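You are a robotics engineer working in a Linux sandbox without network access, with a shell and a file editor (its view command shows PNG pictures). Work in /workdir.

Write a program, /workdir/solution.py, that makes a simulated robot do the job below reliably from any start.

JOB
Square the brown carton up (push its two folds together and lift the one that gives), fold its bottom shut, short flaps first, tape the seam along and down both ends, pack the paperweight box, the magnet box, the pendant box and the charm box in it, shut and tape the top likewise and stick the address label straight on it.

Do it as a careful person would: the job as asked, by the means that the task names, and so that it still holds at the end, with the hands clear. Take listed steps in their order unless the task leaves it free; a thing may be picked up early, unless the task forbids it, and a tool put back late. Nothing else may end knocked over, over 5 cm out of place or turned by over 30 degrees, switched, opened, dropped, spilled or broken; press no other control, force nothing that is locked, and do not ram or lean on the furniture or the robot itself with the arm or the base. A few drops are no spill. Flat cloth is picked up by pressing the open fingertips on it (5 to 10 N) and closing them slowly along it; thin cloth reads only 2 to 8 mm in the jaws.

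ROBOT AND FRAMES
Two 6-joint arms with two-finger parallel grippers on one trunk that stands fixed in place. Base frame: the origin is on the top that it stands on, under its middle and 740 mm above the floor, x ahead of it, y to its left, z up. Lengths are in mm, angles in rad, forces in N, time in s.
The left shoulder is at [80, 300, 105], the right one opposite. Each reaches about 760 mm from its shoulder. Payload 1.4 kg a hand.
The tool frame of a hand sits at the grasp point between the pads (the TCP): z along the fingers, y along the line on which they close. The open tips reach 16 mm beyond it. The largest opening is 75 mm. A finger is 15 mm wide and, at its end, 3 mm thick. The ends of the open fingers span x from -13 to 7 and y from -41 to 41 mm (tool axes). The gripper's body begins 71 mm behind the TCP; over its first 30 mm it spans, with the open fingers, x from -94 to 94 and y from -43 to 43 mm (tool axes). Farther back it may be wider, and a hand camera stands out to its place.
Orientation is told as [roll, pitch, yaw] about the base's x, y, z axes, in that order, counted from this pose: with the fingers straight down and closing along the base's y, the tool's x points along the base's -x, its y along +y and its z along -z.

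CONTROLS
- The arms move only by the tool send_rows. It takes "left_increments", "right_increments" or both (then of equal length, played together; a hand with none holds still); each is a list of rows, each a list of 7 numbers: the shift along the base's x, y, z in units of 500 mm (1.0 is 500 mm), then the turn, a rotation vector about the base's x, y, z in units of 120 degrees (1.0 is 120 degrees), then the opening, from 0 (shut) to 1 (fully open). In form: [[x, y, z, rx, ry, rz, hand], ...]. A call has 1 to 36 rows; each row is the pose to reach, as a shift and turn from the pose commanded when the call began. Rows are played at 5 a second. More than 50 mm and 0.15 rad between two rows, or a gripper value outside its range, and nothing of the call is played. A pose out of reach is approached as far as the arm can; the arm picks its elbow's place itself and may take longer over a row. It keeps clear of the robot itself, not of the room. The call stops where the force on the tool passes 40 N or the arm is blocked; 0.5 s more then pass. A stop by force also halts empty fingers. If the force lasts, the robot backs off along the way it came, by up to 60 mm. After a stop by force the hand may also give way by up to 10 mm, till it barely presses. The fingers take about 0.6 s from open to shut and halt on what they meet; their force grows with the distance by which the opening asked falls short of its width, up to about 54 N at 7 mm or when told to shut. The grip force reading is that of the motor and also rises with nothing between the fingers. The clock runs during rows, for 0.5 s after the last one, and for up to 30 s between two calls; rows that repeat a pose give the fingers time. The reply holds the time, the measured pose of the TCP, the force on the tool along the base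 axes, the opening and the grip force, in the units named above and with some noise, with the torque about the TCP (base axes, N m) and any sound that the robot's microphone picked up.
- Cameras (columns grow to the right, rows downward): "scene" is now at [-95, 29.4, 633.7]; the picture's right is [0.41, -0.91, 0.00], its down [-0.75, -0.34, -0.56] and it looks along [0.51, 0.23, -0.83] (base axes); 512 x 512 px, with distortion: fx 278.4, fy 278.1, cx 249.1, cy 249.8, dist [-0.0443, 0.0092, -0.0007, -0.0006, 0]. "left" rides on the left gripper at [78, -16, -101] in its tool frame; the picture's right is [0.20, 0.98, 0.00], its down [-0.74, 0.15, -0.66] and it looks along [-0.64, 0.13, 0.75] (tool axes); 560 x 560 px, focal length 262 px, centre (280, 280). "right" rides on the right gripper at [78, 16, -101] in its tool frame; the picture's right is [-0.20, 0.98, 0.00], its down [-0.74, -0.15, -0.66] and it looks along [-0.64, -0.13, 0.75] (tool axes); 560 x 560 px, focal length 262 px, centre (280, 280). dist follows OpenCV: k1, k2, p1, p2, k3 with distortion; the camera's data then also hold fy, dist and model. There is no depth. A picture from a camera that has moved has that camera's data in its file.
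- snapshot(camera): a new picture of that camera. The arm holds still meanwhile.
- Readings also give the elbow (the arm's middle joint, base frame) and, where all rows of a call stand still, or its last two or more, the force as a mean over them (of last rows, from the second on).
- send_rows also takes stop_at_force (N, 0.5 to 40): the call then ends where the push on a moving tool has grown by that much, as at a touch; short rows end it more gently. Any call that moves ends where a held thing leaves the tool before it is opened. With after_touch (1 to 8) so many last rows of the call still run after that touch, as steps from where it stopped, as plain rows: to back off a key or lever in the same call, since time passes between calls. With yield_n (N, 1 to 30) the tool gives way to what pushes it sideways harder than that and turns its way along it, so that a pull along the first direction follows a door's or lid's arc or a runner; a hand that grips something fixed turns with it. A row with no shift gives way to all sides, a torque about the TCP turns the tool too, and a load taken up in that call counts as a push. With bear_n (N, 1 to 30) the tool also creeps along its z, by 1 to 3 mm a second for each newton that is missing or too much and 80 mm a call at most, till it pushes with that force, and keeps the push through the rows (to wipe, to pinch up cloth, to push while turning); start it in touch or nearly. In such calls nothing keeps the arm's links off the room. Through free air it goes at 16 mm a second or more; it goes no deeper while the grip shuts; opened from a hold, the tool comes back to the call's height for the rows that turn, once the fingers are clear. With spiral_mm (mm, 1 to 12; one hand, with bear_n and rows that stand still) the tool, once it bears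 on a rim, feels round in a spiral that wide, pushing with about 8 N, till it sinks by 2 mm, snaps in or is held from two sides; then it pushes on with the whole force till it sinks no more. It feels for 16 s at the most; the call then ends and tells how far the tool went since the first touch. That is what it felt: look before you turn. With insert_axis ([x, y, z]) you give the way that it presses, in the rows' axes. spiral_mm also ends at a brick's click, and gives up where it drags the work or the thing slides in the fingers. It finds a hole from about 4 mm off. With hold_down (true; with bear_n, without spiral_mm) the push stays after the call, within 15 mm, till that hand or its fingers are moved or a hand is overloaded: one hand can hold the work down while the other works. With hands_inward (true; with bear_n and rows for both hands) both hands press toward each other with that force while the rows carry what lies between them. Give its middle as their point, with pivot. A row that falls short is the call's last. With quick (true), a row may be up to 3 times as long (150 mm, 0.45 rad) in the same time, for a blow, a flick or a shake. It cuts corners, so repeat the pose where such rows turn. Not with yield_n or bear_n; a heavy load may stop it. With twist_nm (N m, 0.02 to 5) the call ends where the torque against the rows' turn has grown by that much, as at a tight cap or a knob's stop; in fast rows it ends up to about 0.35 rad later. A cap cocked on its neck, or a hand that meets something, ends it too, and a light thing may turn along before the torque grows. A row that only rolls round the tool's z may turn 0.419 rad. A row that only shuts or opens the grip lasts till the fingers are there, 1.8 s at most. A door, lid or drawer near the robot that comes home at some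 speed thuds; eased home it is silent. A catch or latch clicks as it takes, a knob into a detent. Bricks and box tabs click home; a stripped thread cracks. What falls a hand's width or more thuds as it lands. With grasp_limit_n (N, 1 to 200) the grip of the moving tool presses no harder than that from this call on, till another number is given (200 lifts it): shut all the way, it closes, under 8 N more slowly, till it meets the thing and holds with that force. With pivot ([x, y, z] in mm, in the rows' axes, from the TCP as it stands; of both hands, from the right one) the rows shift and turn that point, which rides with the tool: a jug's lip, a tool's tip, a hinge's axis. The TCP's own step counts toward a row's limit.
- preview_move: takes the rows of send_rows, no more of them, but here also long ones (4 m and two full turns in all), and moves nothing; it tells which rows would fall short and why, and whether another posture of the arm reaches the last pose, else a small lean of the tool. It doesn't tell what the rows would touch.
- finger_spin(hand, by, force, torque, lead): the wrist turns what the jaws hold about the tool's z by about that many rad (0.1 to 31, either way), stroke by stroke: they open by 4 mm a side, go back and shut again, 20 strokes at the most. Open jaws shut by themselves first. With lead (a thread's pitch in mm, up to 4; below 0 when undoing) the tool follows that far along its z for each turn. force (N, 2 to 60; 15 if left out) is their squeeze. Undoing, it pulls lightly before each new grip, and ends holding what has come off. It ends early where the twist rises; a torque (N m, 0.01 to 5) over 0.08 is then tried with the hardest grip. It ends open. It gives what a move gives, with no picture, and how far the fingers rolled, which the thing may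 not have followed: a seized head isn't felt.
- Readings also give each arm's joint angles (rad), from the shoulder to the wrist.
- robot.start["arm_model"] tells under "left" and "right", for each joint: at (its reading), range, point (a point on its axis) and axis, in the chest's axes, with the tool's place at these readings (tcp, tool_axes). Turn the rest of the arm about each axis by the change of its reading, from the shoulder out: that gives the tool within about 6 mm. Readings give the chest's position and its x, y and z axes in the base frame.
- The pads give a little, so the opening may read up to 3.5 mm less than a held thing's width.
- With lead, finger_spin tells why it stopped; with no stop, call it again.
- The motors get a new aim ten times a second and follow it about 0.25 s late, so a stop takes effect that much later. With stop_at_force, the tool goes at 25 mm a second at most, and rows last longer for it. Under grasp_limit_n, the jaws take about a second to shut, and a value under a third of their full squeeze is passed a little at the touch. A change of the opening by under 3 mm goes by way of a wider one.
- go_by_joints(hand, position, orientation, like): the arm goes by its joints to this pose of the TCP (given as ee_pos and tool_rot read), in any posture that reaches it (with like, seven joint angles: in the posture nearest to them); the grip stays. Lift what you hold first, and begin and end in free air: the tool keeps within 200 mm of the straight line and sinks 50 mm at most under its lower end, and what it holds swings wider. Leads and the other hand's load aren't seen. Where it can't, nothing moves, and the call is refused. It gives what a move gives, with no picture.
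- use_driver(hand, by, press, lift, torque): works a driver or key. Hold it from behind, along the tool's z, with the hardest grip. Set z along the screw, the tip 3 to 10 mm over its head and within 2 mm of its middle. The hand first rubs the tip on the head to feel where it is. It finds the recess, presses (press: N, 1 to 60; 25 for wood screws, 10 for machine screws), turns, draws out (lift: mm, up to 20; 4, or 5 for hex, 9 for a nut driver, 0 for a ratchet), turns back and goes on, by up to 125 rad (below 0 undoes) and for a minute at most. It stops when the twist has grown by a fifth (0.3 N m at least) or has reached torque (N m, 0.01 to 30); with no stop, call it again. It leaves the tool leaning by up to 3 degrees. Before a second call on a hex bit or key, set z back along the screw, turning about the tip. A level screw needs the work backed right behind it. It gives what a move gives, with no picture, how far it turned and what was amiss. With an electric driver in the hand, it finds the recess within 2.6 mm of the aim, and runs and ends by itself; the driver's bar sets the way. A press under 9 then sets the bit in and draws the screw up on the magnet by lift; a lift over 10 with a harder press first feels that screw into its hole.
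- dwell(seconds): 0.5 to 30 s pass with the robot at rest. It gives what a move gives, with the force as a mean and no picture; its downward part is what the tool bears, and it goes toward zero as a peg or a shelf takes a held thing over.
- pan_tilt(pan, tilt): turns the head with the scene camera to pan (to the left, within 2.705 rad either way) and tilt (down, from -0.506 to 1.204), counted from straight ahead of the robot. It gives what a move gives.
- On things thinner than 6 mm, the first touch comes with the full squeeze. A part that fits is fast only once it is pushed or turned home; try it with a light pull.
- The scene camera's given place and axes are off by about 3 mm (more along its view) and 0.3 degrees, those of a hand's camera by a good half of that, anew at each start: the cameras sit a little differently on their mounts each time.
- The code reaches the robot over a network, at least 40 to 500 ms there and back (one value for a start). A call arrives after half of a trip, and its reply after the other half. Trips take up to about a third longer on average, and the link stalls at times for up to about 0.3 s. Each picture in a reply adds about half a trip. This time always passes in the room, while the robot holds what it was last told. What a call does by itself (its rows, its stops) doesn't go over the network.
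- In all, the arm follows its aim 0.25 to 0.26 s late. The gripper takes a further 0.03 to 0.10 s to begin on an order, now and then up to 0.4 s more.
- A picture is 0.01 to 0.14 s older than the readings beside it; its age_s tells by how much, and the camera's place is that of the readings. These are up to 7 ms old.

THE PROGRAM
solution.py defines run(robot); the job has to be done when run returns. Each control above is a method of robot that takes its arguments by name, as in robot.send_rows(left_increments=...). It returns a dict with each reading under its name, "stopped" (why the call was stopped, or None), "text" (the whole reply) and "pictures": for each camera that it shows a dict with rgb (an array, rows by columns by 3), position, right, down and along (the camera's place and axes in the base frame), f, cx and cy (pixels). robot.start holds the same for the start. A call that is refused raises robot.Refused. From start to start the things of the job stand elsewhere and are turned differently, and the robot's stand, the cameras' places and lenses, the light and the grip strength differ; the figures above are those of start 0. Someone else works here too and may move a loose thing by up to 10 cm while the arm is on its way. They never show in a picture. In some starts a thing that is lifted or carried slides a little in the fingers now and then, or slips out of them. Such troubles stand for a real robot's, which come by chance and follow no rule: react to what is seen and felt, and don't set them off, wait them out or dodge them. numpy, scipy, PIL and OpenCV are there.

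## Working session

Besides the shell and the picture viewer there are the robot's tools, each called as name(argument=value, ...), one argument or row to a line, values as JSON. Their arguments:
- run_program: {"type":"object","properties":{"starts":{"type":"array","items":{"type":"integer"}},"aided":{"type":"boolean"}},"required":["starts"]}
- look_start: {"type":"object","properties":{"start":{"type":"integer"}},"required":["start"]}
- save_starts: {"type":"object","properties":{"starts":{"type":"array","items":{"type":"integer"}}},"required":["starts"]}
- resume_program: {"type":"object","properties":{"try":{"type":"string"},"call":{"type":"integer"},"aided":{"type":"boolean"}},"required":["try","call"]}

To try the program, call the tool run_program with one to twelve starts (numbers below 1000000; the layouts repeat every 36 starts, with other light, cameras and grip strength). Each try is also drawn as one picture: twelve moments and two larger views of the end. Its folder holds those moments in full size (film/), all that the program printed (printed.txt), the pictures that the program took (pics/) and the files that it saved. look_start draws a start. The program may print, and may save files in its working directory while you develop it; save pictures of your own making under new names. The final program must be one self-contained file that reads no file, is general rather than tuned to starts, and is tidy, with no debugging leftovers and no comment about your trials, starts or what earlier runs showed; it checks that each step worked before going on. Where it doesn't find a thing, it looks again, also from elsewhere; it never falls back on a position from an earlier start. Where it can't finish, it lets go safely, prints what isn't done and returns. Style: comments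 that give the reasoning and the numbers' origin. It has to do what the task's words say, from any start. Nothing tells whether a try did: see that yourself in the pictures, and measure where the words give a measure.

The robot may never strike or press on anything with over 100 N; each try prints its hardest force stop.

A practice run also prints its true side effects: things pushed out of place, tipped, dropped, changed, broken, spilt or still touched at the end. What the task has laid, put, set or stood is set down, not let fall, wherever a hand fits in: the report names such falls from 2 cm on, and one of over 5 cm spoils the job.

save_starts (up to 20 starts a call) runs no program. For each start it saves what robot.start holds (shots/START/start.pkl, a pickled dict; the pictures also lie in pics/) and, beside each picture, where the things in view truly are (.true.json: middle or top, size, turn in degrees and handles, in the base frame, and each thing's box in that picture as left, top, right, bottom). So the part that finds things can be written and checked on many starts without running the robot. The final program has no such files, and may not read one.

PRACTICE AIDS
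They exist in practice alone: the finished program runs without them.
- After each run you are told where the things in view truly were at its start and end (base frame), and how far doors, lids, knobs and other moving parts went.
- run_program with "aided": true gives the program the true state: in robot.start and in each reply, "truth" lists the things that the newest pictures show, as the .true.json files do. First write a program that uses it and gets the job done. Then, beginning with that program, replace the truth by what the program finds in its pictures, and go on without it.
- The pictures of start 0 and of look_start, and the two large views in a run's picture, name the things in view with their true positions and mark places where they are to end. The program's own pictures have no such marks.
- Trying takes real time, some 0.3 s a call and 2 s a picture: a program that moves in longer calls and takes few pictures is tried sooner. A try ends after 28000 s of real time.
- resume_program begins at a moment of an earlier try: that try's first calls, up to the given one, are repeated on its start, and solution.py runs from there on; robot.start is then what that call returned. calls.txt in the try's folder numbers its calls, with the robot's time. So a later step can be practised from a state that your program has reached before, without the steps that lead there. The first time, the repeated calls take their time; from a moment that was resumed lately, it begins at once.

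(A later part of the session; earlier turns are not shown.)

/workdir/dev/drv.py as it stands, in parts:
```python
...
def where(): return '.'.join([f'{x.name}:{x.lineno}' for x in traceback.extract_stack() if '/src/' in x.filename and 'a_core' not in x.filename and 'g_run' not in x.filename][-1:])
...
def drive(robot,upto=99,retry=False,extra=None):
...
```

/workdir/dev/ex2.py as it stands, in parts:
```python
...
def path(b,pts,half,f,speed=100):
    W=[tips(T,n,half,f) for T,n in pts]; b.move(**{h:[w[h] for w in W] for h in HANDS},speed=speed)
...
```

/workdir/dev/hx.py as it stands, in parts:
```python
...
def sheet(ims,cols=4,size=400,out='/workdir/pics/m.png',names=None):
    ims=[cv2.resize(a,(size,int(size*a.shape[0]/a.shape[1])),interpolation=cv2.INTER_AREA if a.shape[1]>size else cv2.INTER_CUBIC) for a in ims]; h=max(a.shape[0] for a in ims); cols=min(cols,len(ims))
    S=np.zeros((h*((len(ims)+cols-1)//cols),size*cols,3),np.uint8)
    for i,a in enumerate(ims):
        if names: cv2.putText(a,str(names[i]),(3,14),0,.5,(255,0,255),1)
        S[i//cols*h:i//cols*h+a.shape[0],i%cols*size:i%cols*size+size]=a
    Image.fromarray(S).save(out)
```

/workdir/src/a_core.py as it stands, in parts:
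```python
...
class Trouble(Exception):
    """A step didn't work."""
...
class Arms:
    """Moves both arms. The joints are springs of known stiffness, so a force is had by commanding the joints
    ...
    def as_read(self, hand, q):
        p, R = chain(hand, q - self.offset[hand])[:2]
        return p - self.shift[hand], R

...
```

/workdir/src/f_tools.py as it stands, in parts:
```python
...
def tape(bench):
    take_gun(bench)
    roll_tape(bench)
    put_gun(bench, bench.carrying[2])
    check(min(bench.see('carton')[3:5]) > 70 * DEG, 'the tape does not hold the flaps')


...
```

resume_program(
  try="088_start3",
  call=247,
  aided=true,
)

```text
start 3: the program ran to its end; ended at 361 s after 3 calls; force stops 0; side effects: order carton back bottom is still touched; order carton front bottom is still touched; order gun is still touched; picture: runs/090_start3/film.png
truly, at the start (base frame, mm): paperweight box middle [311.0, -450.0, 28.0], turned -171.0 degrees; brown carton inside top [233.0, -157.0, 74.0], turned -169.0 degrees; magnet box middle [212.0, -461.0, 28.0], turned -179.0 degrees; pendant box middle [322.0, -550.0, 28.0], turned -176.0 degrees; charm box middle [223.0, -561.0, 28.0], turned -168.0 degrees; address label middle [239.0, 286.0, 75.0], turned 65.0 degrees; goods board middle [267.0, -506.0, 4.0], turned -174.0 degrees; label feeder middle [216.0, 297.0, 38.0], turned 65.0 degrees; red tape gun middle [227.0, 92.0, 29.0], turned -177.0 degrees; brown carton back top flap middle [119.0, -311.0, 11.0], turned to 0.0 degrees (shut 90.0, open 0.0); brown carton front top flap middle [257.0, -285.0, 2.0], turned to 0.0 degrees (shut 90.0, open 0.0); brown carton left top flap middle [286.0, -276.0, 8.0], turned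 to 0.0 degrees (shut 90.0, open 0.0); brown carton back wall middle [104.0, -226.0, 11.0], turned to 178.0 degrees (shut 90.0, open 0.0); brown carton left bottom flap middle [256.0, -114.0, 8.0], turned to 0.0 degrees (shut 90.0, open 0.0)
truly, at the end (base frame, mm): brown carton middle [310.0, -109.0, 121.0], turned 12.0 degrees; paperweight box middle [311.0, -450.0, 28.0], turned -171.0 degrees; brown carton inside top [295.0, -38.0, 166.0], turned 12.0 degrees; pendant box middle [322.0, -550.0, 28.0], turned -176.0 degrees; charm box middle [223.0, -561.0, 28.0], turned -168.0 degrees; address label middle [239.0, 286.0, 75.0], turned 65.0 degrees; brown carton back bottom flap middle [293.0, -1.0, 177.0], turned to 82.0 degrees (shut 90.0, open 0.0); brown carton front bottom flap middle [302.0, -74.0, 177.0], turned to 82.2 degrees (shut 90.0, open 0.0); red tape gun middle [85.0, -69.0, 319.0], turned 61.0 degrees; brown carton back wall middle [286.0, 33.0, 122.0], turned to 92.8 degrees (shut 90.0, open 0.0); brown carton back top flap middle [286.0, 32.0, 35.0], turned to 1.3 degrees (shut 90.0, open 0.0); brown carton front top flap middle [310.0, -108.0, 35.0], turned to 0.7 degrees (shut 90.0, open 0.0); brown carton left top flap middle [199.0, -59.0, 39.0], turned to 1.2 degrees (shut 90.0, open 0.0); label feeder middle [216.0, 297.0, 38.0], turned 65.0 degrees; leaflet middle [-198.0, -121.0, 133.0], turned 100.0 degrees
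truly, parts that move: brown carton back top flap turns from 90 (shut) to 0 (open) degrees: 0 at the start, -0.2 to 3.5 on the way, 1.3 at the end; brown carton front top flap turns from 90 (shut) to 0 (open) degrees: 0 at the start, -0.1 to 2.6 on the way, 0.7 at the end; brown carton left top flap turns from 90 (shut) to 0 (open) degrees: 0 at the start, 0 to 6.2 on the way, 1.2 at the end; brown carton back wall turns from 90 (shut) to 0 (open) degrees: 178 at the start, 45 to 178 on the way, 92.8 at the end; brown carton left bottom flap turns from 90 (shut) to 0 (open) degrees: 0 at the start, 0 to 159.8 on the way, 89.6 at the end; brown carton left wall turns from 90 (shut) to 0 (open) degrees: 2 at the start, 2 to 135 on the way, 87.2 at the end; brown carton front bottom flap turns from 90 (shut) to 0 (open) degrees: 0 at the start, -0.1 to 90.3 on the way, 82.2 at the end; brown carton back bottom flap turns from 90 (shut) to 0 (open) degrees: 0 at the start, -0.6 to 90.3 on the way, 82 at the end
time: 360.6
left_ee_pos: [82.5, -75.0, 390.1]
left_tool_rot: [1.222, -1.531, -2.593]
left_ft_force: [-0.4, -1.5, -1.6]
left_torque: [-0.06, 0.0, 0.01]
left_gripper_width: 21.8
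left_finger_force: 50.8
left_joint angles: [1.627, -0.449, 0.0, 1.874, 0.159, 1.824, -0.033]
left_elbow: [64.9, 395.2, 340.8]
right_ee_pos: [351.7, -33.5, 195.2]
right_tool_rot: [0.033, -0.625, 0.993]
right_ft_force: [-0.5, 0.0, 2.4]
right_torque: [0.04, 0.0, -0.06]
right_gripper_width: 52.2
right_finger_force: 1.7
right_joint angles: [0.679, 0.108, 0.0, 1.504, 0.935, 1.356, -0.26]
right_elbow: [98.0, -268.6, 368.4]
left joints allow a turn about the tool's z of: [1.92, -1.92]
chest position: [0.0, -0.3, 105.1]
chest axes: [[1.0, 0.0, 0.0], [0.0, 1.0, 0.0], [0.0, 0.0, 1.0]]
head pan, tilt: [-0.002, 0.948]
stops so far: 1
stopped in row 22 (left hand): the arm was blocked; the commanded pose is now the measured one
[('brown carton', [310.0, -109.0, 121.0], 12.0, 90), ('red tape gun', [85.0, -69.0, 319.0], 61.0, 82)]
```

```bash
cd /workdir && python3 - <<'E'
import sys; sys.path.insert(0,'dev')
from drv import *
F=sorted(glob.glob('runs/090_start3/pics/*.png')); print(F)
sheet([np.array(Image.open(f).convert('RGB')) for f in F if '000' not in f][:3],cols=3,size=450)
E
```

```text
['runs/090_start3/pics/286_scene.png', 'runs/090_start3/pics/287_left.png', 'runs/090_start3/pics/288_right.png']
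```

View /workdir/pics/m.png

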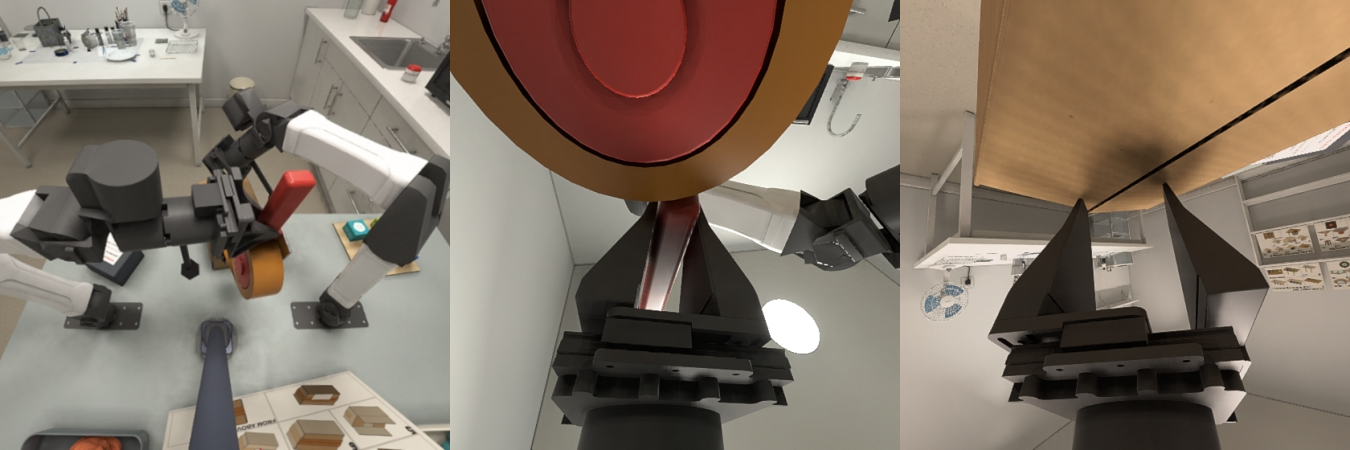

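```bash
cd /workdir && cat > solution.py <<'E'
import sys; sys.path.insert(0,'/workdir/dev')
from drv import *
def extra(b):
    play=Arms.play
    def p(s,rows):
        if where().startswith('roll_tape'):
            for i,(q,g) in enumerate(rows['left']):
                pp,R=s.as_read('left',q); print('ROW',i+1,pp.round(),(q*100).round())
        play(s,rows)
    Arms.play=p
    g=b.arms.robot
    import dv
    def stop(b): raise Trouble('enough')
    dv.gun_slip=stop
    tape(b)
def run(robot): drive(robot,extra=extra)
E
```

```text
(no output)
```

resume_program(
  try="088_start3",
  call=229,
  aided=true,
)

```text
start 3: the program ran to its end; ended at 361 s after 21 calls; force stops 0; side effects: order carton back bottom is still touched; order carton front bottom is still touched; order gun is still touched; picture: runs/091_start3/film.png
truly, at the start (base frame, mm): paperweight box middle [311.0, -450.0, 28.0], turned -171.0 degrees; brown carton inside top [233.0, -157.0, 74.0], turned -169.0 degrees; magnet box middle [212.0, -461.0, 28.0], turned -179.0 degrees; pendant box middle [322.0, -550.0, 28.0], turned -176.0 degrees; charm box middle [223.0, -561.0, 28.0], turned -168.0 degrees; address label middle [239.0, 286.0, 75.0], turned 65.0 degrees; goods board middle [267.0, -506.0, 4.0], turned -174.0 degrees; label feeder middle [216.0, 297.0, 38.0], turned 65.0 degrees; red tape gun middle [227.0, 92.0, 29.0], turned -177.0 degrees; brown carton back top flap middle [119.0, -311.0, 11.0], turned to 0.0 degrees (shut 90.0, open 0.0); brown carton front top flap middle [257.0, -285.0, 2.0], turned to 0.0 degrees (shut 90.0, open 0.0); brown carton left top flap middle [286.0, -276.0, 8.0], turned to 0.0 degrees (shut 90.0, open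 0.0); brown carton back wall middle [104.0, -226.0, 11.0], turned to 178.0 degrees (shut 90.0, open 0.0); brown carton left bottom flap middle [256.0, -114.0, 8.0], turned to 0.0 degrees (shut 90.0, open 0.0)
truly, at the end (base frame, mm): brown carton middle [304.0, -114.0, 121.0], turned 11.0 degrees; paperweight box middle [311.0, -450.0, 28.0], turned -171.0 degrees; brown carton inside top [290.0, -43.0, 166.0], turned 11.0 degrees; charm box middle [223.0, -561.0, 28.0], turned -168.0 degrees; address label middle [239.0, 286.0, 75.0], turned 65.0 degrees; brown carton back bottom flap middle [290.0, -7.0, 172.0], turned to 90.3 degrees (shut 90.0, open 0.0); brown carton front bottom flap middle [297.0, -79.0, 172.0], turned to 90.3 degrees (shut 90.0, open 0.0); red tape gun middle [84.0, -76.0, 353.0], turned 22.0 degrees; brown carton back wall middle [283.0, 28.0, 121.0], turned to 92.8 degrees (shut 90.0, open 0.0); brown carton left wall middle [194.0, -62.0, 122.0], turned to 87.2 degrees (shut 90.0, open 0.0); brown carton back top flap middle [283.0, 28.0, 35.0], turned to -0.0 degrees (shut 90.0, open 0.0); brown carton front top flap middle [304.0, -112.0, 35.0], turned to 2.2 degrees (shut 90.0, open 0.0); brown carton left top flap middle [194.0, -62.0, 39.0], turned to 1.2 degrees (shut 90.0, open 0.0); label feeder middle [216.0, 297.0, 38.0], turned 65.0 degrees; leaflet middle [-198.0, -121.0, 133.0], turned 100.0 degrees
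truly, parts that move: brown carton back top flap turns from 90 (shut) to 0 (open) degrees: 0 at the start, -0.2 to 3.5 on the way, -0 at the end; brown carton front top flap turns from 90 (shut) to 0 (open) degrees: 0 at the start, -0.1 to 2.2 on the way, 2.2 at the end; brown carton left top flap turns from 90 (shut) to 0 (open) degrees: 0 at the start, 0 to 6.2 on the way, 1.2 at the end; brown carton back wall turns from 90 (shut) to 0 (open) degrees: 178 at the start, 45 to 178 on the way, 92.8 at the end; brown carton left bottom flap turns from 90 (shut) to 0 (open) degrees: 0 at the start, 0 to 159.8 on the way, 90 at the end; brown carton left wall turns from 90 (shut) to 0 (open) degrees: 2 at the start, 2 to 135 on the way, 87.2 at the end; brown carton front bottom flap turns from 90 (shut) to 0 (open) degrees: 0 at the start, -0.1 to 90.3 on the way, 90.3 at the end; brown carton back bottom flap turns from 90 (shut) to 0 (open) degrees: 0 at the start, -0.6 to 90.3 on the way, 90.3 at the end
```

```bash
cd /workdir && grep -E "ROW|>>|FAIL|roll_tape" runs/091_start3/log.txt | cut -c1-150 | tail -22
```

```text
ROW 4 [417. 366. 206.] [ 16.  18. 134. 129.  -5.  14.]
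ROW 5 [424. 327. 222.] [  5.  12. 136. 124.  -6.  11.]
ROW 6 [425. 286. 238.] [ -7.   7. 139. 119.  -7.   8.]
ROW 7 [421. 246. 254.] [-18.   1. 141. 115.  -8.   5.]
ROW 8 [411. 207. 271.] [-29.  -4. 143. 110.  -9.   2.]
ROW 9 [397. 170. 289.] [-40. -10. 145. 105. -10.  -1.]
ROW 10 [377. 135. 306.] [-51. -16. 148. 101. -11.  -4.]
ROW 11 [354. 104. 324.] [-62. -21. 150.  96. -12.  -6.]
ROW 12 [326.  77. 342.] [-73. -27. 152.  91. -12.  -9.]
ROW 13 [295.  54. 361.] [-85. -32. 154.  87. -13. -12.]
ROW 14 [262.  36. 379.] [-96. -38. 157.  82. -14. -15.]
ROW 15 [227.  24. 397.] [-107.  -44.  159.   78.  -15.  -18.]
ROW 16 [192.  17. 415.] [-118.  -49.  161.   73.  -16.  -21.]
ROW 17 [170.  -1. 401.] [-126.  -49.  168.   67.  -16.  -24.]
ROW 18 [146. -17. 387.] [-134.  -50.  174.   62.  -16.  -27.]
ROW 19 [120. -30. 373.] [-142.  -50.  181.   56.  -15.  -30.]
ROW 20 [112. -45. 394.] [-147.  -49.  182.   43.  -18.  -20.]
ROW 21 [102. -57. 416.] [-153.  -48.  183.   29.  -21.  -10.]
ROW 22 [ 92. -65. 439.] [-158.  -46.  184.   16.  -24.   -1.]
ROW 23 [ 81. -70. 461.] [-164.  -45.  185.    2.  -27.    9.]
247 360s roll_tape:139 L [149 -70 221] off[1 2 7] 1d F[0 1 -4] g22
FAILED tape:199 roll_tape:140 Trouble: enough
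```

```bash
cd /workdir; ls; wc -l src/*.py dev/*.py; cat src/a_core.py
```

```text
dev
pics
runs
shots
solution.py
src
start0
tab.py
   449 src/a_core.py
   318 src/b_sight.py
   120 src/c_things.py
   152 src/d_bench.py
   389 src/e_carton.py
   349 src/f_tools.py
    75 src/g_run.py
    36 dev/bx.py
    46 dev/calfit.py
    44 dev/calfit2.py
    24 dev/calgun.py
    38 dev/calrun.py
    29 dev/cam.py
     7 dev/ck.py
    47 dev/cloud.py
    29 dev/col.py
    96 dev/drv.py
    53 dev/dv.py
     5 dev/ed.py
    60 dev/ex1.py
    83 dev/ex2.py
    73 dev/ex3.py
    82 dev/ex4.py
    17 dev/ex5.py
    67 dev/ex6.py
    84 dev/ex7.py
    24 dev/ex8.py
    20 dev/f1.py
    24 dev/f2.py
    20 dev/f3.py
    16 dev/f4.py
    26 dev/f5.py
    24 dev/f6.py
    15 dev/f7.py
    14 dev/f8.py
    11 dev/f9.py
    16 dev/geo.py
    23 dev/gunfit.py
    34 dev/hx.py
    20 dev/k1.py
    18 dev/k2.py
    20 dev/k3.py
    12 dev/k4.py
    14 dev/k5.py
     5 dev/k6.py
     7 dev/k7.py
    15 dev/k8.py
    10 dev/k9.py
    59 dev/kin.py
     9 dev/lastpics.py
    23 dev/layouts.py
   111 dev/mo.py
    27 dev/mock.py
    17 dev/mont.py
    20 dev/ov.py
    69 dev/plan.py
     6 dev/t1.py
    15 dev/t2.py
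    27 dev/t3.py
    14 dev/t4.py
    11 dev/v.py
  3568 total
import functools
import itertools

import numpy as np
import cv2
from scipy import ndimage, optimize
from scipy.spatial.transform import Rotation

# ---------------------------------------------------------------- geometry (mm, rad, N)

HANDS = ('left', 'right')
SIDE = {'left': 1, 'right': -1}
X, Y, UP = np.eye(3)
LEVEL = np.array([1., 1., 0.])
DEG = np.pi / 180
POINTING_DOWN = np.diag([-1., 1., -1.])     # the tool's axes at roll = pitch = yaw = 0


class Trouble(Exception):
    """A step didn't work."""


def check(condition, what):
    if not condition:
        raise Trouble(what)


def vec(*a):
    return np.array(a, float)


def norm(v):
    return float(np.linalg.norm(v))


def unit(v):
    return np.asarray(v, float) / norm(v)


def heading(a):
    return vec(np.cos(a), np.sin(a), 0)


def angle_of(v):
    return float(np.arctan2(v[1], v[0]))


def wrap(a, period=2 * np.pi):
    return (a + period / 2) % period - period / 2


def turn(v):
    """Rotation matrix of a rotation vector."""
    return cv2.Rodrigues(np.asarray(v, float))[0]


def turn_of(R):
    return Rotation.from_matrix(R).as_rotvec()


def frame(z, x):
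    """Axes with this z, and with x as near to the given one as can be."""
    z = unit(z)
    x = unit(x - z * (z @ x))
    return np.column_stack([x, np.cross(z, x), z])


def down(yaw, lean=0., toward=None):
    """Fingers down and closing across yaw, the tips leaning out toward a heading (yaw unless given)."""
    toward = yaw if toward is None else toward
    return turn(-lean * heading(toward + np.pi / 2)) @ turn(yaw * UP) @ POINTING_DOWN


def slab(middle, yaw, length, width, z0, z1):
    """The corners of an upright box."""
    corners = np.array([(x * length / 2, y * width / 2, z) for x in (-1, 1) for y in (-1, 1) for z in (z0, z1)])
    return vec(*middle[:2], 0) + corners @ turn(yaw * UP).T


# ---------------------------------------------------------------- the arms

# Link lengths and joint ranges are those of robot.start["arm_model"], with both arms in one sign convention.
NOMINAL_BASE = {'left': vec(60, 300, 105), 'right': vec(60, -300, 105)}
BASE = dict(NOMINAL_BASE)
UPPER_ARM, FOREARM, FOREARM_BEND, WRIST = 264., 252.2, 0.2402, 74.
TCP_FROM_WRIST = vec(44, 0, 166.2)
LOW = vec(-2.583, -1.536, 0.035, -1.536, -1.536, -2.059)
HIGH = vec(2.583, 2.059, 3.054, 1.536, 1.536, 2.059)
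STIFFNESS = vec(80, 80, 80, 10, 10, 10) * 1000      # N mm per rad: joint lag against the torque read
TIP = vec(0, 0, 16)                                 # the fingertips in the tool frame


def chain(hand, q):
    """TCP, tool axes, and a point on and the axis of each joint."""
    A = turn(q[0] * UP)
    shoulder = BASE[hand] + 20 * A[:, 0]
    elbow = shoulder + A @ turn(q[1] * Y) @ UP * UPPER_ARM
    pitch = elbow + A @ turn((q[1] + q[2] - FOREARM_BEND) * Y) @ UP * FOREARM
    H = A @ turn((q[1] + q[2] + q[3]) * Y)
    wrist = pitch + WRIST * H[:, 2]
    R = H @ turn(q[4] * X) @ turn(q[5] * UP)
    points = np.array([BASE[hand], shoulder, elbow, pitch, wrist, wrist])
    axes = np.array([UP, A[:, 1], A[:, 1], A[:, 1], H[:, 0], R[:, 2]])
    return wrist + R @ TCP_FROM_WRIST, R, points, axes


def joints_for(hand, p, R):
    """The joint angles for a pose, and how far they are from the ends of their ranges (below 0: out of reach)."""
    d = p - R @ TCP_FROM_WRIST - BASE[hand]
    yaw = angle_of(d)
    M = turn(-yaw * UP) @ R
    pitch = (np.arctan2(M[0, 2], M[2, 2]) + np.pi / 4) % (2 * np.pi) - np.pi / 4
    out, up = np.hypot(d[0], d[1]) - 20 - WRIST * np.sin(pitch), d[2] - WRIST * np.cos(pitch)
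    span = np.hypot(out, up)
    bend = np.arccos(np.clip((span ** 2 - UPPER_ARM ** 2 - FOREARM ** 2) / (2 * UPPER_ARM * FOREARM), -1, 1))
    shoulder = np.arctan2(out, up) - np.arctan2(FOREARM * np.sin(bend), UPPER_ARM + FOREARM * np.cos(bend))
    elbow = bend + FOREARM_BEND
    q = vec(yaw, shoulder, elbow, pitch - shoulder - elbow, np.arcsin(np.clip(-M[1, 2], -1, 1)),
            np.arctan2(M[1, 0], M[1, 1]))
    return q, min((q - LOW).min(), (HIGH - q).min(), (UPPER_ARM + FOREARM - span) / 100)


def reach(hand, aim):
    """joints_for an aim. High up or far out, the wrist can't bend enough for the fingers to point down: they then
    lean outward about the aim's point, till the wrist has 0.1 rad to spare."""
    R = aim.R
    for _ in range(30):
        q, margin = joints_for(hand, aim.p - R @ aim.at, R)
        over = q[3] - (HIGH[3] - .1)
        if over < .001:
            break
        R = turn(-min(.4 * over, .06) * heading(q[0] + np.pi / 2)) @ R
    return q, margin


def torques(hand, q, force, at):
    """Joint torques with which the arm pushes with force at a point of the tool."""
    p, R, points, axes = chain(hand, q)
    return np.cross(axes, p + R @ at - points) @ force


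def bearing(hand, p):
    return angle_of(p - BASE[hand])


class Aim:
    """Where a point of the tool (the fingertips unless given) is to be, the tool's axes, the opening in mm (None:
    as it is) and the force with which that point is to push there."""

    def __init__(self, p, R, gap=None, push=(0, 0, 0), at=TIP):
        self.p, self.R, self.gap, self.push, self.at = np.array(p, float), R, gap, np.array(push, float), at

    def but(self, shift=0., **changes):
        a = Aim(self.p + shift, self.R, self.gap, self.push, self.at)
        a.__dict__.update(changes)
        return a

    def back(self, by):
        """The same, drawn back along the fingers and not pushing."""
        return self.but(-by * self.R[:, 2], push=np.zeros(3))


# Balls (x, y, z, radius) that cover a finger and the rest of the hand, in the tool frame, and the camera's mast.
# The sizes are those of the robot's own parts as its cameras show them.
FINGER_BALLS = np.array([(-2, 2, 7, 9), (-8, 3, -12, 15), (-18, 4, -38, 24), (-55, 2, -47, 19), (-80, 2, -54, 13)], float)
HAND_BALLS = np.array([(x, y, -77, 24) for x in (-10, -44, -77) for y in (-25, 25)]
                      + [(-44, 0, -120, 34), (-44, 0, -166, 36), (25, 0, -118, 12), (52, 0, -113, 17)], float)
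CAMERA_BALL = {'left': vec(86, -17, -111, 22), 'right': vec(86, 17, -111, 22)}
MAST_BALLS = np.array([(0, 0, 30, 52), (0, 0, 90, 48), (-130, 0, 640, 90)]
                      + [(-160 * t, 0, 130 + 490 * t, 24) for t in np.linspace(0, 1, 14)])
NO_BALLS = np.zeros((0, 4))
ARM_BALLS = 16      # the last balls of Arms.balls: from the wrist's motor back to the foot


def gaps_between(A, B):
    return np.linalg.norm(A[:, None, :3] - B[None, :, :3], axis=2) - A[:, None, 3] - B[None, :, 3]


class Block:
    """Something to keep clear of: an upright box with this heading round each of its parts. The boxes go on far
    under the table, so that the gap to a thing's footprint is the one along the table, even where they overlap."""

    def __init__(self, parts, yaw):
        self.R = turn(yaw * UP)
        low, high = (np.array([end(part @ self.R, axis=0) for part in parts]) for end in (np.min, np.max))
        low[:, 2] = -1000
        self.middles, self.halves = (high + low)[:, None] / 2, (high - low)[:, None] / 2

    def floor(self):
        """Points all over its footprint, as balls without a radius."""
        steps = np.linspace(-1, 1, 13)
        points = (self.middles + self.halves * vec(*[(x, y, 0) for x in steps for y in steps])).reshape(-1, 3)
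        return np.c_[points @ self.R.T, 0 * points[:, 0]]

    def gaps(self, balls):
        d = np.abs(balls[:, :3] @ self.R - self.middles) - self.halves
        return (np.linalg.norm(np.maximum(d, 0), axis=2) + np.minimum(d.max(2), 0)).min(0) - balls[:, 3]


def plain_block(middle, yaw, length, width, height):
    return Block([slab(middle, yaw, length, width, 0, height)], yaw)


class Arms:
    """Moves both arms. The joints are springs of known stiffness, so a force is had by commanding the joints
    beyond the pose by torque / stiffness, and a surface is felt by how far the tool stays behind. All angles kept
    here are true ones: the reading plus that joint's offset."""

    def __init__(self, robot):
        self.robot, self.reply = robot, robot.start
        BASE.update(NOMINAL_BASE)
        self.offset = {h: np.zeros(6) for h in HANDS}
        self.shift = {h: np.zeros(3) for h in HANDS}
        self.home = {h: self.joints(h) for h in HANDS}
        self.sent = dict(self.home)
        self.aim = {h: Aim(self.point(h), self.axes(h), 75.) for h in HANDS}
        self.load = dict.fromkeys(HANDS)            # weight of a held tool and where in the tool frame it acts
        self.held = dict.fromkeys(HANDS, NO_BALLS)      # balls that cover what the hand holds
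        self.blocks = {}
        self.sounds = []

    def call(self, name, **arguments):
        self.reply = getattr(self.robot, name)(**arguments)
        for line in self.reply['text'].split('\n'):
            if line.startswith('heard:'):
                self.sounds += line[6:].replace(',', ' ').split()
        return self.reply

    def heard(self):
        """The sounds since this was last asked."""
        sounds, self.sounds = self.sounds, []
        return sounds

    def joints(self, hand):
        R = Rotation.from_euler('xyz', self.reply[hand + '_tool_rot']).as_matrix() @ POINTING_DOWN
        return joints_for(hand, self.reply[hand + '_ee_pos'] + self.shift[hand], R)[0] + self.offset[hand]

    def axes(self, hand):
        return chain(hand, self.joints(hand))[1]

    def point(self, hand, at=TIP):
        p, R = chain(hand, self.joints(hand))[:2]
        return p + R @ at

    def gap(self, hand):
        return self.reply[hand + '_gripper_width']

    def force(self, hand):
        return np.array(self.reply[hand + '_ft_force'])

    def set_offset(self, hand, offset, shift):
        self.shift[hand], BASE[hand] = shift, NOMINAL_BASE[hand] + shift
        self.sent[hand] = self.sent[hand] + offset - self.offset[hand]
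        self.offset[hand] = offset
        self.aim[hand] = Aim(*chain(hand, self.sent[hand])[:2], self.aim[hand].gap, at=0 * X)

    def command(self, hand, aim):
        q, margin = reach(hand, aim)
        if margin < -0.1:
            raise Trouble(f'the {hand} hand cannot reach {aim.p.round()}')
        torque = torques(hand, q, aim.push, aim.at)
        if self.load[hand]:
            torque = torque + torques(hand, q, self.load[hand][0] * UP, self.load[hand][1])
        return np.clip(q + torque / STIFFNESS, LOW + .02 + self.offset[hand], HIGH - .02 + self.offset[hand])

    def between(self, hand, start, q0, end, t, by_joints):
        if by_joints:
            return q0 + t * (self.command(hand, end) - q0)
        p0 = start.p + start.R @ (end.at - start.at)
        R = turn(t * turn_of(end.R @ start.R.T)) @ start.R
        aim = Aim(p0 + t * (end.p - p0), R, None, start.push + t * (end.push - start.push), end.at)
        return self.command(hand, aim) + (1 - t) * (q0 - self.command(hand, start))     # a change of load fades in

    def move(self, left=None, right=None, speed=150., spin=.65, by_joints=False, rest=0):
        """Takes each hand through an aim or a list of aims; the two lists are kept in step. Speeds are per
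        second; rest is a number of rows for which the last pose is kept."""
        ways = {h: w if isinstance(w, list) else [w] for h, w in zip(HANDS, (left, right)) if w is not None}
        rows, last = {h: [] for h in ways}, dict(self.sent)
        for i in range(max(map(len, ways.values()))):
            ends = {h: w[min(i, len(w) - 1)] for h, w in ways.items()}
            ends = {h: a if a.gap is not None else a.but(gap=self.aim[h].gap) for h, a in ends.items()}
            count = 1
            while True:
                part = {h: [self.between(h, self.aim[h], last[h], ends[h], (k + 1) / count, by_joints)
                            for k in range(count)] for h in ways}
                over = max(self.excess(h, [last[h]] + part[h], speed, spin) for h in ways)
                if over <= 1:
                    break
                if count > 150:
                    raise Trouble('the way to a pose passes a twist of the wrist')
                count = max(count + 1, int(np.ceil(count * over)))
            for h in ways:
                gaps = np.linspace(self.aim[h].gap, ends[h].gap, count + 1)[1:]
                rows[h] += zip(part[h], gaps)
                self.aim[h], last[h] = ends[h], part[h][-1]
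        self.play({h: r + r[-1:] * rest for h, r in rows.items()})

    def follow(self, *stages, **options):
        """move, through stages that each hold an aim for every hand that takes part."""
        self.move(**{h: [stage[h] for stage in stages] for h in stages[0]}, **options)

    def settle(self, along=np.ones(3), speed=80, **aims):
        """Goes to the aims, then on by what friction and sag have left of the way. Returns those additions."""
        self.move(**aims, speed=speed)
        extra = {h: along * np.clip(a.p - self.point(h, a.at), -20, 20) for h, a in aims.items()}
        self.move(**{h: a.but(extra[h]) for h, a in aims.items()}, speed=speed)
        return extra

    def as_read(self, hand, q):
        p, R = chain(hand, q - self.offset[hand])[:2]
        return p - self.shift[hand], R

    def excess(self, hand, qs, speed, spin):
        """The longest of these rows, in parts of what is allowed (five rows a second, 50 mm and 0.15 rad at most).
        Near a twist of the wrist its joints swing much faster than the tool, so they get a limit of their own."""
        poses = [self.as_read(hand, q) for q in qs]
        return max(abs(np.diff(qs, axis=0)).max() / .25,
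                   *(max(norm(b[0] - a[0]) / min(speed / 5, 49), norm(turn_of(b[1] @ a[1].T)) / min(spin / 5, .148))
                     for a, b in zip(poses, poses[1:])))

    def play(self, rows):
        for first in range(0, len(next(iter(rows.values()))), 36):
            arguments = {}
            for h, r in rows.items():
                p0, R0 = self.as_read(h, self.sent[h])
                arguments[h + '_increments'] = [
                    [*((p - p0) / 500).tolist(), *(turn_of(R @ R0.T) / (120 * DEG)).tolist(), float(gap / 75)]
                    for (p, R), gap in ((self.as_read(h, q), gap) for q, gap in r[first:first + 36])]
            reply = self.call('send_rows', **arguments)
            self.sent.update({h: r[first:first + 36][-1][0] for h, r in rows.items()})
            if reply['stopped'] or 'out of reach' in reply['text']:
                why = reply['stopped'] or next(s for s in reply['text'].split('\n') if 'out of reach' in s)
                for h in rows:
                    self.relax(h)
                raise Trouble(f'a move ended early ({why})')

    def relax(self, hand):
        """After a call that ended early, makes the commanded pose a known one again: where the hand is."""
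        self.aim[hand] = Aim(self.point(hand), self.axes(hand), self.aim[hand].gap)
        self.sent[hand] = self.command(hand, self.aim[hand])
        p, R = self.as_read(hand, self.sent[hand])
        try:
            self.call('go_by_joints', hand=hand, position=p.tolist(),
                      orientation=Rotation.from_matrix(R @ POINTING_DOWN).as_euler('xyz').tolist())
        except self.robot.Refused:
            self.sent[hand] = self.joints(hand)

    def grip(self, hand, gap):
        self.move(**{hand: self.aim[hand].but(gap=gap)}, rest=3)

    def withdraw(self, hand):
        """Backs a hand out of what it is in or on: along its fingers or, where that is out of reach, straight up."""
        for _ in range(5):
            if self.clearances(hand, self.sent[hand], MAST_BALLS)[5:].min(initial=99) > 20:
                return
            ways = self.aim[hand].back(35).but(12 * UP), self.aim[hand].but(35 * UP)
            self.move(**{hand: min(ways, key=lambda aim: self.crowding({hand: aim}, touching=self.blocks) // 1500)}, speed=80)

    def balls(self, hand, q, gap=None):
        """Balls that cover the arm and what it holds."""
        p, R, (foot, shoulder, elbow, pitch, wrist, _), axes = chain(hand, q)
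        finger = FINGER_BALLS + vec(0, (self.aim[hand].gap if gap is None else gap) / 2, 0, 0)
        tool = np.vstack([self.held[hand], finger, finger * vec(1, -1, 1, 1), HAND_BALLS, CAMERA_BALL[hand]])
        forearm = turn(FOREARM_BEND * axes[1]) @ (pitch - elbow) * np.cos(FOREARM_BEND)     # it is set off the elbow
        arm = [(*(wrist - 58 * axes[4]), 44), (*((pitch + wrist) / 2 - 40 * axes[4]), 38), (*pitch, 40)]
        arm += [(*(pitch - t * forearm), r) for t, r in ((.17, 34), (.34, 34), (.5, 36), (.67, 40), (.84, 62), (1, 46))] + [(*elbow, 46)]
        arm += [(*(elbow + t * (shoulder - elbow)), 36) for t in (.2, .4, .6, .8, 1)] + [(*(foot - 55 * UP), 46)]
        return np.vstack([np.c_[p + tool[:, :3] @ R.T, tool[:, 3]], arm])

    def clearances(self, hand, q, fixed, gap=None, touching=()):
        """Gaps to the table, to what stands behind the robot, to fixed balls, to the arm itself, to the space over
        the arm's foot (where a pose no longer fixes the posture) and to each block."""
        B = self.balls(hand, q, gap)
        out = (chain(hand, q)[2][4] - BASE[hand]) @ heading(q[0])
        return vec((B[:-3, 2] - B[:-3, 3]).min(), (B[:, 0] - B[:, 3]).min() + 170, gaps_between(B, fixed).min(),
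                   gaps_between(B[:-ARM_BALLS], B[-7:]).min(), out - 130,
                   *(k.gaps(B[:-2]).min() for name, k in self.blocks.items() if name not in touching))

    def crowding(self, *stages, touching=(), alone=False):
        """How ill the arms fit into these stages: the sum of the squares by which each clearance, and the joints'
        margin at 200 mm per rad, falls short of 25 mm. A lean that the reach forces on a hand counts likewise.
        With alone, an arm that has no aim in a stage is taken to be out of the way."""
        total = 0
        for stage in stages:
            postures = {h: reach(h, aim) for h, aim in stage.items()}
            for h, (q, margin) in postures.items():
                other = HANDS[h == 'left']
                fixed = (np.vstack([MAST_BALLS, self.balls(other, postures[other][0], stage[other].gap)]) if other in stage
                         else MAST_BALLS if alone else self.fixed_balls(h))
                room = np.r_[200 * margin, 25 - 100 * norm(chain(h, q)[1] - stage[h].R),
                             self.clearances(h, q, fixed, stage[h].gap, touching)]
                total += (np.maximum(25 - room, 0) ** 2 + 10 * np.minimum(room, 0) ** 2).sum()
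        return total

    def fixed_balls(self, hand):
        other = HANDS[hand == 'left']
        return np.vstack([MAST_BALLS, self.balls(other, self.joints(other))])

    def route(self, hand, aim):
        """Joint angles through which the arm gets to an aim, 25 mm clear of everything (less only of what it is
        nearer to at the start or the end): straight, or else along two random trees grown from both ends."""
        start, end, fixed = self.sent[hand], self.command(hand, aim), self.fixed_balls(hand)
        gap = max(self.aim[hand].gap, aim.gap or 0)
        at_end = self.clearances(hand, end, fixed, gap)
        if at_end[2] < 3:
            raise Trouble(f'the {hand} hand has no room at {aim.p.round()}')
        need = np.minimum(25, np.minimum(self.clearances(hand, start, fixed, gap), at_end) - 2)
        lever = vec(500, 500, 400, 250, 200, 150)       # mm that a part of the hand moves per rad of each joint

        def free(a, b):
            steps = int(norm((b - a) * lever) / 20) + 2
            order = sorted(range(1, steps + 1), key=lambda k: -(k & -k))        # coarse ones first
            return all((self.clearances(hand, a + (b - a) * k / steps, fixed, gap) >= need).all() for k in order)

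        def nearest(ways, q):
            return ways[np.linalg.norm((np.array([way[-1] for way in ways]) - q) * lever, axis=1).argmin()]

        if free(start, end):
            return []
        chance, trees = np.random.default_rng(0), ([[start]], [[end]])      # each tree as the ways from its root
        for k in range(4000):
            own, other = trees[k % 2], trees[1 - k % 2]
            target = start + (end - start) * chance.random() + chance.normal(size=6) * (100 + k / 5) / lever
            way = nearest(own, target)
            step = np.clip(target, LOW + .12, HIGH - .12) - way[-1]
            node = way[-1] + step * min(1, 150 / norm(step * lever))
            if free(way[-1], node):
                own.append(way + [node])
                rest = nearest(other, node)
                if free(node, rest[-1]):
                    way, short = (own[-1] + rest[::-1])[::1 - 2 * (k % 2)], []
                    while len(way) > 1:         # corners are cut where that is free
                        way = way[next(i for i in range(len(way) - 1, 0, -1) if i == 1 or free(way[0], way[i])):]
                        short.append(way[0])
                    return short[:-1]
        raise Trouble(f'there is no free way for the {hand} hand to {aim.p.round()}')

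    def travel(self, **aims):
        """Takes the hands to these aims round whatever is in the way, one after the other."""
        order = list(aims)
        try:
            detour = self.route(order[0], aims[order[0]])
        except Trouble:
            order.reverse()
            detour = self.route(order[0], aims[order[0]])
        for h in order:
            detour = detour if h == order[0] else self.route(h, aims[h])
            self.move(**{h: [Aim(*chain(h, q)[:2], at=0 * X) for q in detour] + [aims[h]]},
                      by_joints=True, speed=230, spin=.73)
```

```bash
cd /workdir; cat src/d_bench.py src/g_run.py
```

```text
# ---------------------------------------------------------------- the bench

PARK = {h: Aim((330, SIDE[h] * 420, 230), down(SIDE[h] * .4, .6)) for h in HANDS}       # out of the head's view of the work
FEET = [plain_block(NOMINAL_BASE[h], 0, 92, 200, 20) for h in HANDS] + [plain_block((0, 0), 0, 104, 104, 20)]


class Bench:
    """The robot, and where the things on the table were last seen."""

    def __init__(self, robot):
        self.arms = Arms(robot)
        self.eyes = Eyes(self.arms)
        self.pose, self.home = {}, {}       # home: where a thing that was moved out of its place belongs
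        self.form = 'flat'                  # of the carton
        self.table = 600, -1000, 1000       # its front, right and left edge
        self.packed = []
        self.carrying = None                # the hand, the thing, the pose that it had, and the aim of the grip

    def kind(self, name):
        return KINDS[self.form if name == 'carton' else name]

    def note(self, name, pose):
        if name in GOODS:       # they start on the board, but may be moved or fall off it
            off = 'board' in self.pose and self.arms.blocks['board'].gaps(vec([*pose[:2], 0, 0]))[0] > 0
            pose = np.r_[pose[:3], 0 if off else 8]
        self.pose[name] = np.array(pose, float)
        self.arms.blocks[name] = Block(self.kind(name).bulk(pose), pose[2])

    def forget(self, name):
        self.pose.pop(name, None)
        self.arms.blocks.pop(name, None)

    def release(self):
        """Notes that nothing is carried any more."""
        hand, self.carrying = self.carrying[0], None
        self.arms.load[hand], self.arms.held[hand] = None, NO_BALLS

    def room(self, block, but):
        """The gap between a block and the nearest foot or other thing."""
        others = FEET + [b for name, b in self.arms.blocks.items() if name != but]
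        return min(b.gaps(block.floor()).min() for b in others)

    def look(self, camera, toward):
        if camera == 'scene':
            self.eyes.turn_head(.75 * np.sign(toward[1]) * (abs(toward[1]) > 330))
        return self.eyes.look(camera)

    def match(self, name, pictures, guess, trust=0):
        """Fits a thing to pictures. Things that stand on it, or could be taken for it, are left out."""
        kind = self.kind(name)
        unclear = {'card': ('board', 'gun', *GOODS), 'wood': ('carton', *GOODS), 'red': ('magnet box',),
                   'magnet box': ('gun',)}.get(kind.colour, ())
        others = [part for n in unclear if n in self.pose for part in self.kind(n).bulk(self.pose[n])]
        return fit(pictures, kind.colour, kind.shape, guess, kind.steps, others, kind.cells, trust)

    def hunt(self, name, pictures, least):
        """Whether these pictures show a thing anywhere on the table; its pose is noted."""
        kind, (front, right, left) = self.kind(name), self.table
        known = self.pose.get(name, vec(0, 0, 0, 8)[:len(kind.steps)])
        origin = np.r_[0, 0, 0, known[3:]]
        parts = kind.shape(origin)
        layers = [(kind.colour, parts, [])] + [('dark', feeder_shape(origin), parts)] * (name == 'label')
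        top = np.vstack(parts)[:, 2].max()
        for guess in search(pictures, top if top < 100 else top / 2, layers, (0, front + 60, right - 30, left + 30)):
            turns = range(4 if top > 100 else 1)        # a tall thing's outline on a level says little about its heading
            pose, overlap = max((self.match(name, pictures, np.r_[guess + k * np.pi / 4 * UP, known[3:]]) for k in turns),
                                key=lambda match: match[1])
            if overlap > least:
                pose[2] = known[2] + wrap(pose[2] - known[2], kind.symmetry)
                self.note(name, pose)
                return True
        return False

    def find(self, name, pictures=()):
        """Searches for a thing: in these pictures, then with the free hands elsewhere and through their cameras."""
        chance = np.random.default_rng(2)
        for attempt in range(4):
            if pictures and self.hunt(name, pictures, self.kind(name).least - .04 * attempt):
                return
            check(attempt < 3, f'the {name} is not to be seen')
            pictures = []
            for h in HANDS:
                if self.carrying and self.carrying[0] == h:
                    continue
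                target = at(self.pose[name]) if name in self.pose and attempt < 2 else vec(250, SIDE[h] * 250 * attempt, 0)
                try:
                    for _, aim in self.eyes.viewpoints(h, target, attempt, chance) if attempt else ():
                        self.arms.travel(**{h: aim})
                        pictures.append(self.eyes.look(h))
                    self.arms.travel(**{h: PARK[h]})
                except Trouble:
                    pass
            pictures += self.eyes.look_round()

    def see(self, name, *cameras):
        """The pose of a thing, from a new look with the head and these hands."""
        pictures = [self.look(c, self.pose[name]) for c in ('scene', *cameras)]
        pose, overlap = self.match(name, pictures, self.pose[name])
        if overlap > self.kind(name).least:
            self.note(name, pose)
        else:
            self.find(name, pictures)
        return self.pose[name]

    def confirm(self, names, *cameras, within=15):
        """A last look before things are touched, with the hands staying where they are: someone may have moved them."""
        pictures = [self.look(c, self.pose[names[0]]) for c in ('scene', *cameras)]
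        for name in names:
            pose, overlap = self.match(name, pictures, self.pose[name], trust=1)
            moved = norm((pose - self.pose[name])[:3] / self.kind(name).steps[:3])
            check(moved < within and overlap > self.kind(name).least - .1, f'the {name} has moved')

    def box(self):
        """The middle of the standing carton's top, its heading, and unit vectors along and across its seam."""
        x, y, a = self.pose['carton'][:3]
        return vec(x, y, BODY if self.form == 'upright' else ON_FLAPS), a, heading(a), heading(a + np.pi / 2)

    def expect_flaps(self, long, short):
        self.note('carton', np.r_[self.pose['carton'][:3], long * DEG, long * DEG, short * DEG, self.pose['carton'][6]])

    def work_y(self):
        """The carton is worked on a little right of the middle, which suits the left hand's taping, but 140 mm
        (its half diagonal and a margin) from the things on either side."""
        spans = [(b.floor()[:, 1].min(), b.floor()[:, 1].max()) for n, b in self.arms.blocks.items() if n != 'carton']
        right = max([-400] + [high for low, high in spans if low + high < 0])
        left = min([400] + [low for low, high in spans if low + high > 0])
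        return float(np.clip(-30, right + 140, left - 140))


def get_bearings(bench):
    """Finds the things, then uses them as landmarks to learn where the cameras and the fingertips truly are."""
    arms, eyes = bench.arms, bench.eyes
    arms.blocks['unknown'] = plain_block((300, 0), 0, 440, 1700, 80)
    pictures = eyes.look_round()
    arms.move(**{h: arms.aim[h].but(50 * UP) for h in HANDS})
    arms.travel(**PARK)
    pictures += eyes.look_round()
    bench.table = table_edges(pictures)
    for name in ('gun', 'label', *GOODS, 'board', 'carton'):
        bench.find(name, pictures)
    if slot_side(pictures, bench.pose['carton']) < 0:
        bench.note('carton', bench.pose['carton'] + vec(0, 0, np.pi))
    for h in HANDS:
        pictures += eyes.tour(h, [at(bench.pose['board'], z=40), at(bench.pose['gun'], 37, 8, 45)])
        arms.travel(**{h: PARK[h]})
    eyes.adjust(pictures)
    del arms.blocks['unknown']
    for name in ('gun', 'label', *GOODS, 'board', 'carton'):
        pose, overlap = bench.match(name, pictures[:6], bench.pose[name])
        bench.note(name, pose)


# ---------------------------------------------------------------- the job

STEPS = [('finding the things', get_bearings),
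         ('making room', make_room),
         ('laying the flat carton in front', lay_flat_carton),
         ('squaring the carton up', square_up),
         ('standing it bottom up', stand_on_top_flaps),
         ('folding the short bottom flaps', fold_short_flaps),
         ('folding the long bottom flaps', shut),
         ('taping the bottom', tape),
         ('turning the carton upright', turn_upright),
         ('packing the goods', pack),
         ('folding the short top flaps', fold_short_flaps),
         ('folding the long top flaps', shut),
         ('taping the top', tape),
         ('sticking the label on', stick_label),
         ('putting the board and the gun back', tidy_up)]


def set_down(bench):
    """Lays what is carried back where it was taken from."""
    arms, (hand, name, pose, aim) = bench.arms, bench.carrying
    if arms.gap(hand) < 10:         # it has slipped out, and is looked for from there
        bench.release()
        bench.note(name, pose)
    elif name == 'gun':
        put_gun(bench, pose)
    else:
        arms.travel(**{hand: aim.but(90 * UP)})
        arms.move(**{hand: aim}, speed=70)
        arms.grip(hand, 75)
        bench.release()
        bench.note(name, pose)
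        arms.move(**{hand: aim.but(90 * UP, gap=75)})


def clear_hands(bench):
    """Ends all pressing, takes the hands out of the work and empties them, without letting anything fall."""
    arms = bench.arms
    for h in HANDS:
        holds = bench.carrying and bench.carrying[0] == h
        arms.move(**{h: Aim(arms.point(h), arms.axes(h), 0 if holds else min(arms.gap(h) + 12, 75))}, rest=2)
    for h in HANDS:
        arms.withdraw(h)
    if bench.carrying:
        set_down(bench)
    arms.travel(**PARK)


def work(bench, steps):
    """Does the steps in their order. One that fails is begun again from empty hands and a new look at all things."""
    for done, (name, step) in enumerate(steps):
        for attempt in range(5):
            try:
                if attempt:
                    clear_hands(bench)
                    for thing in list(bench.pose):
                        bench.see(thing)
                step(bench)
                break
            except (Trouble, bench.arms.robot.Refused) as trouble:
                print(f'While {name}: {trouble}.')
        else:
            try:
                clear_hands(bench)
            except (Trouble, bench.arms.robot.Refused) as trouble:
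                print(f'While letting go: {trouble}.')
            print('Not done:', '; '.join(name for name, _ in steps[done:]) + '.')
            return


def run(robot):
    work(Bench(robot), STEPS)
```

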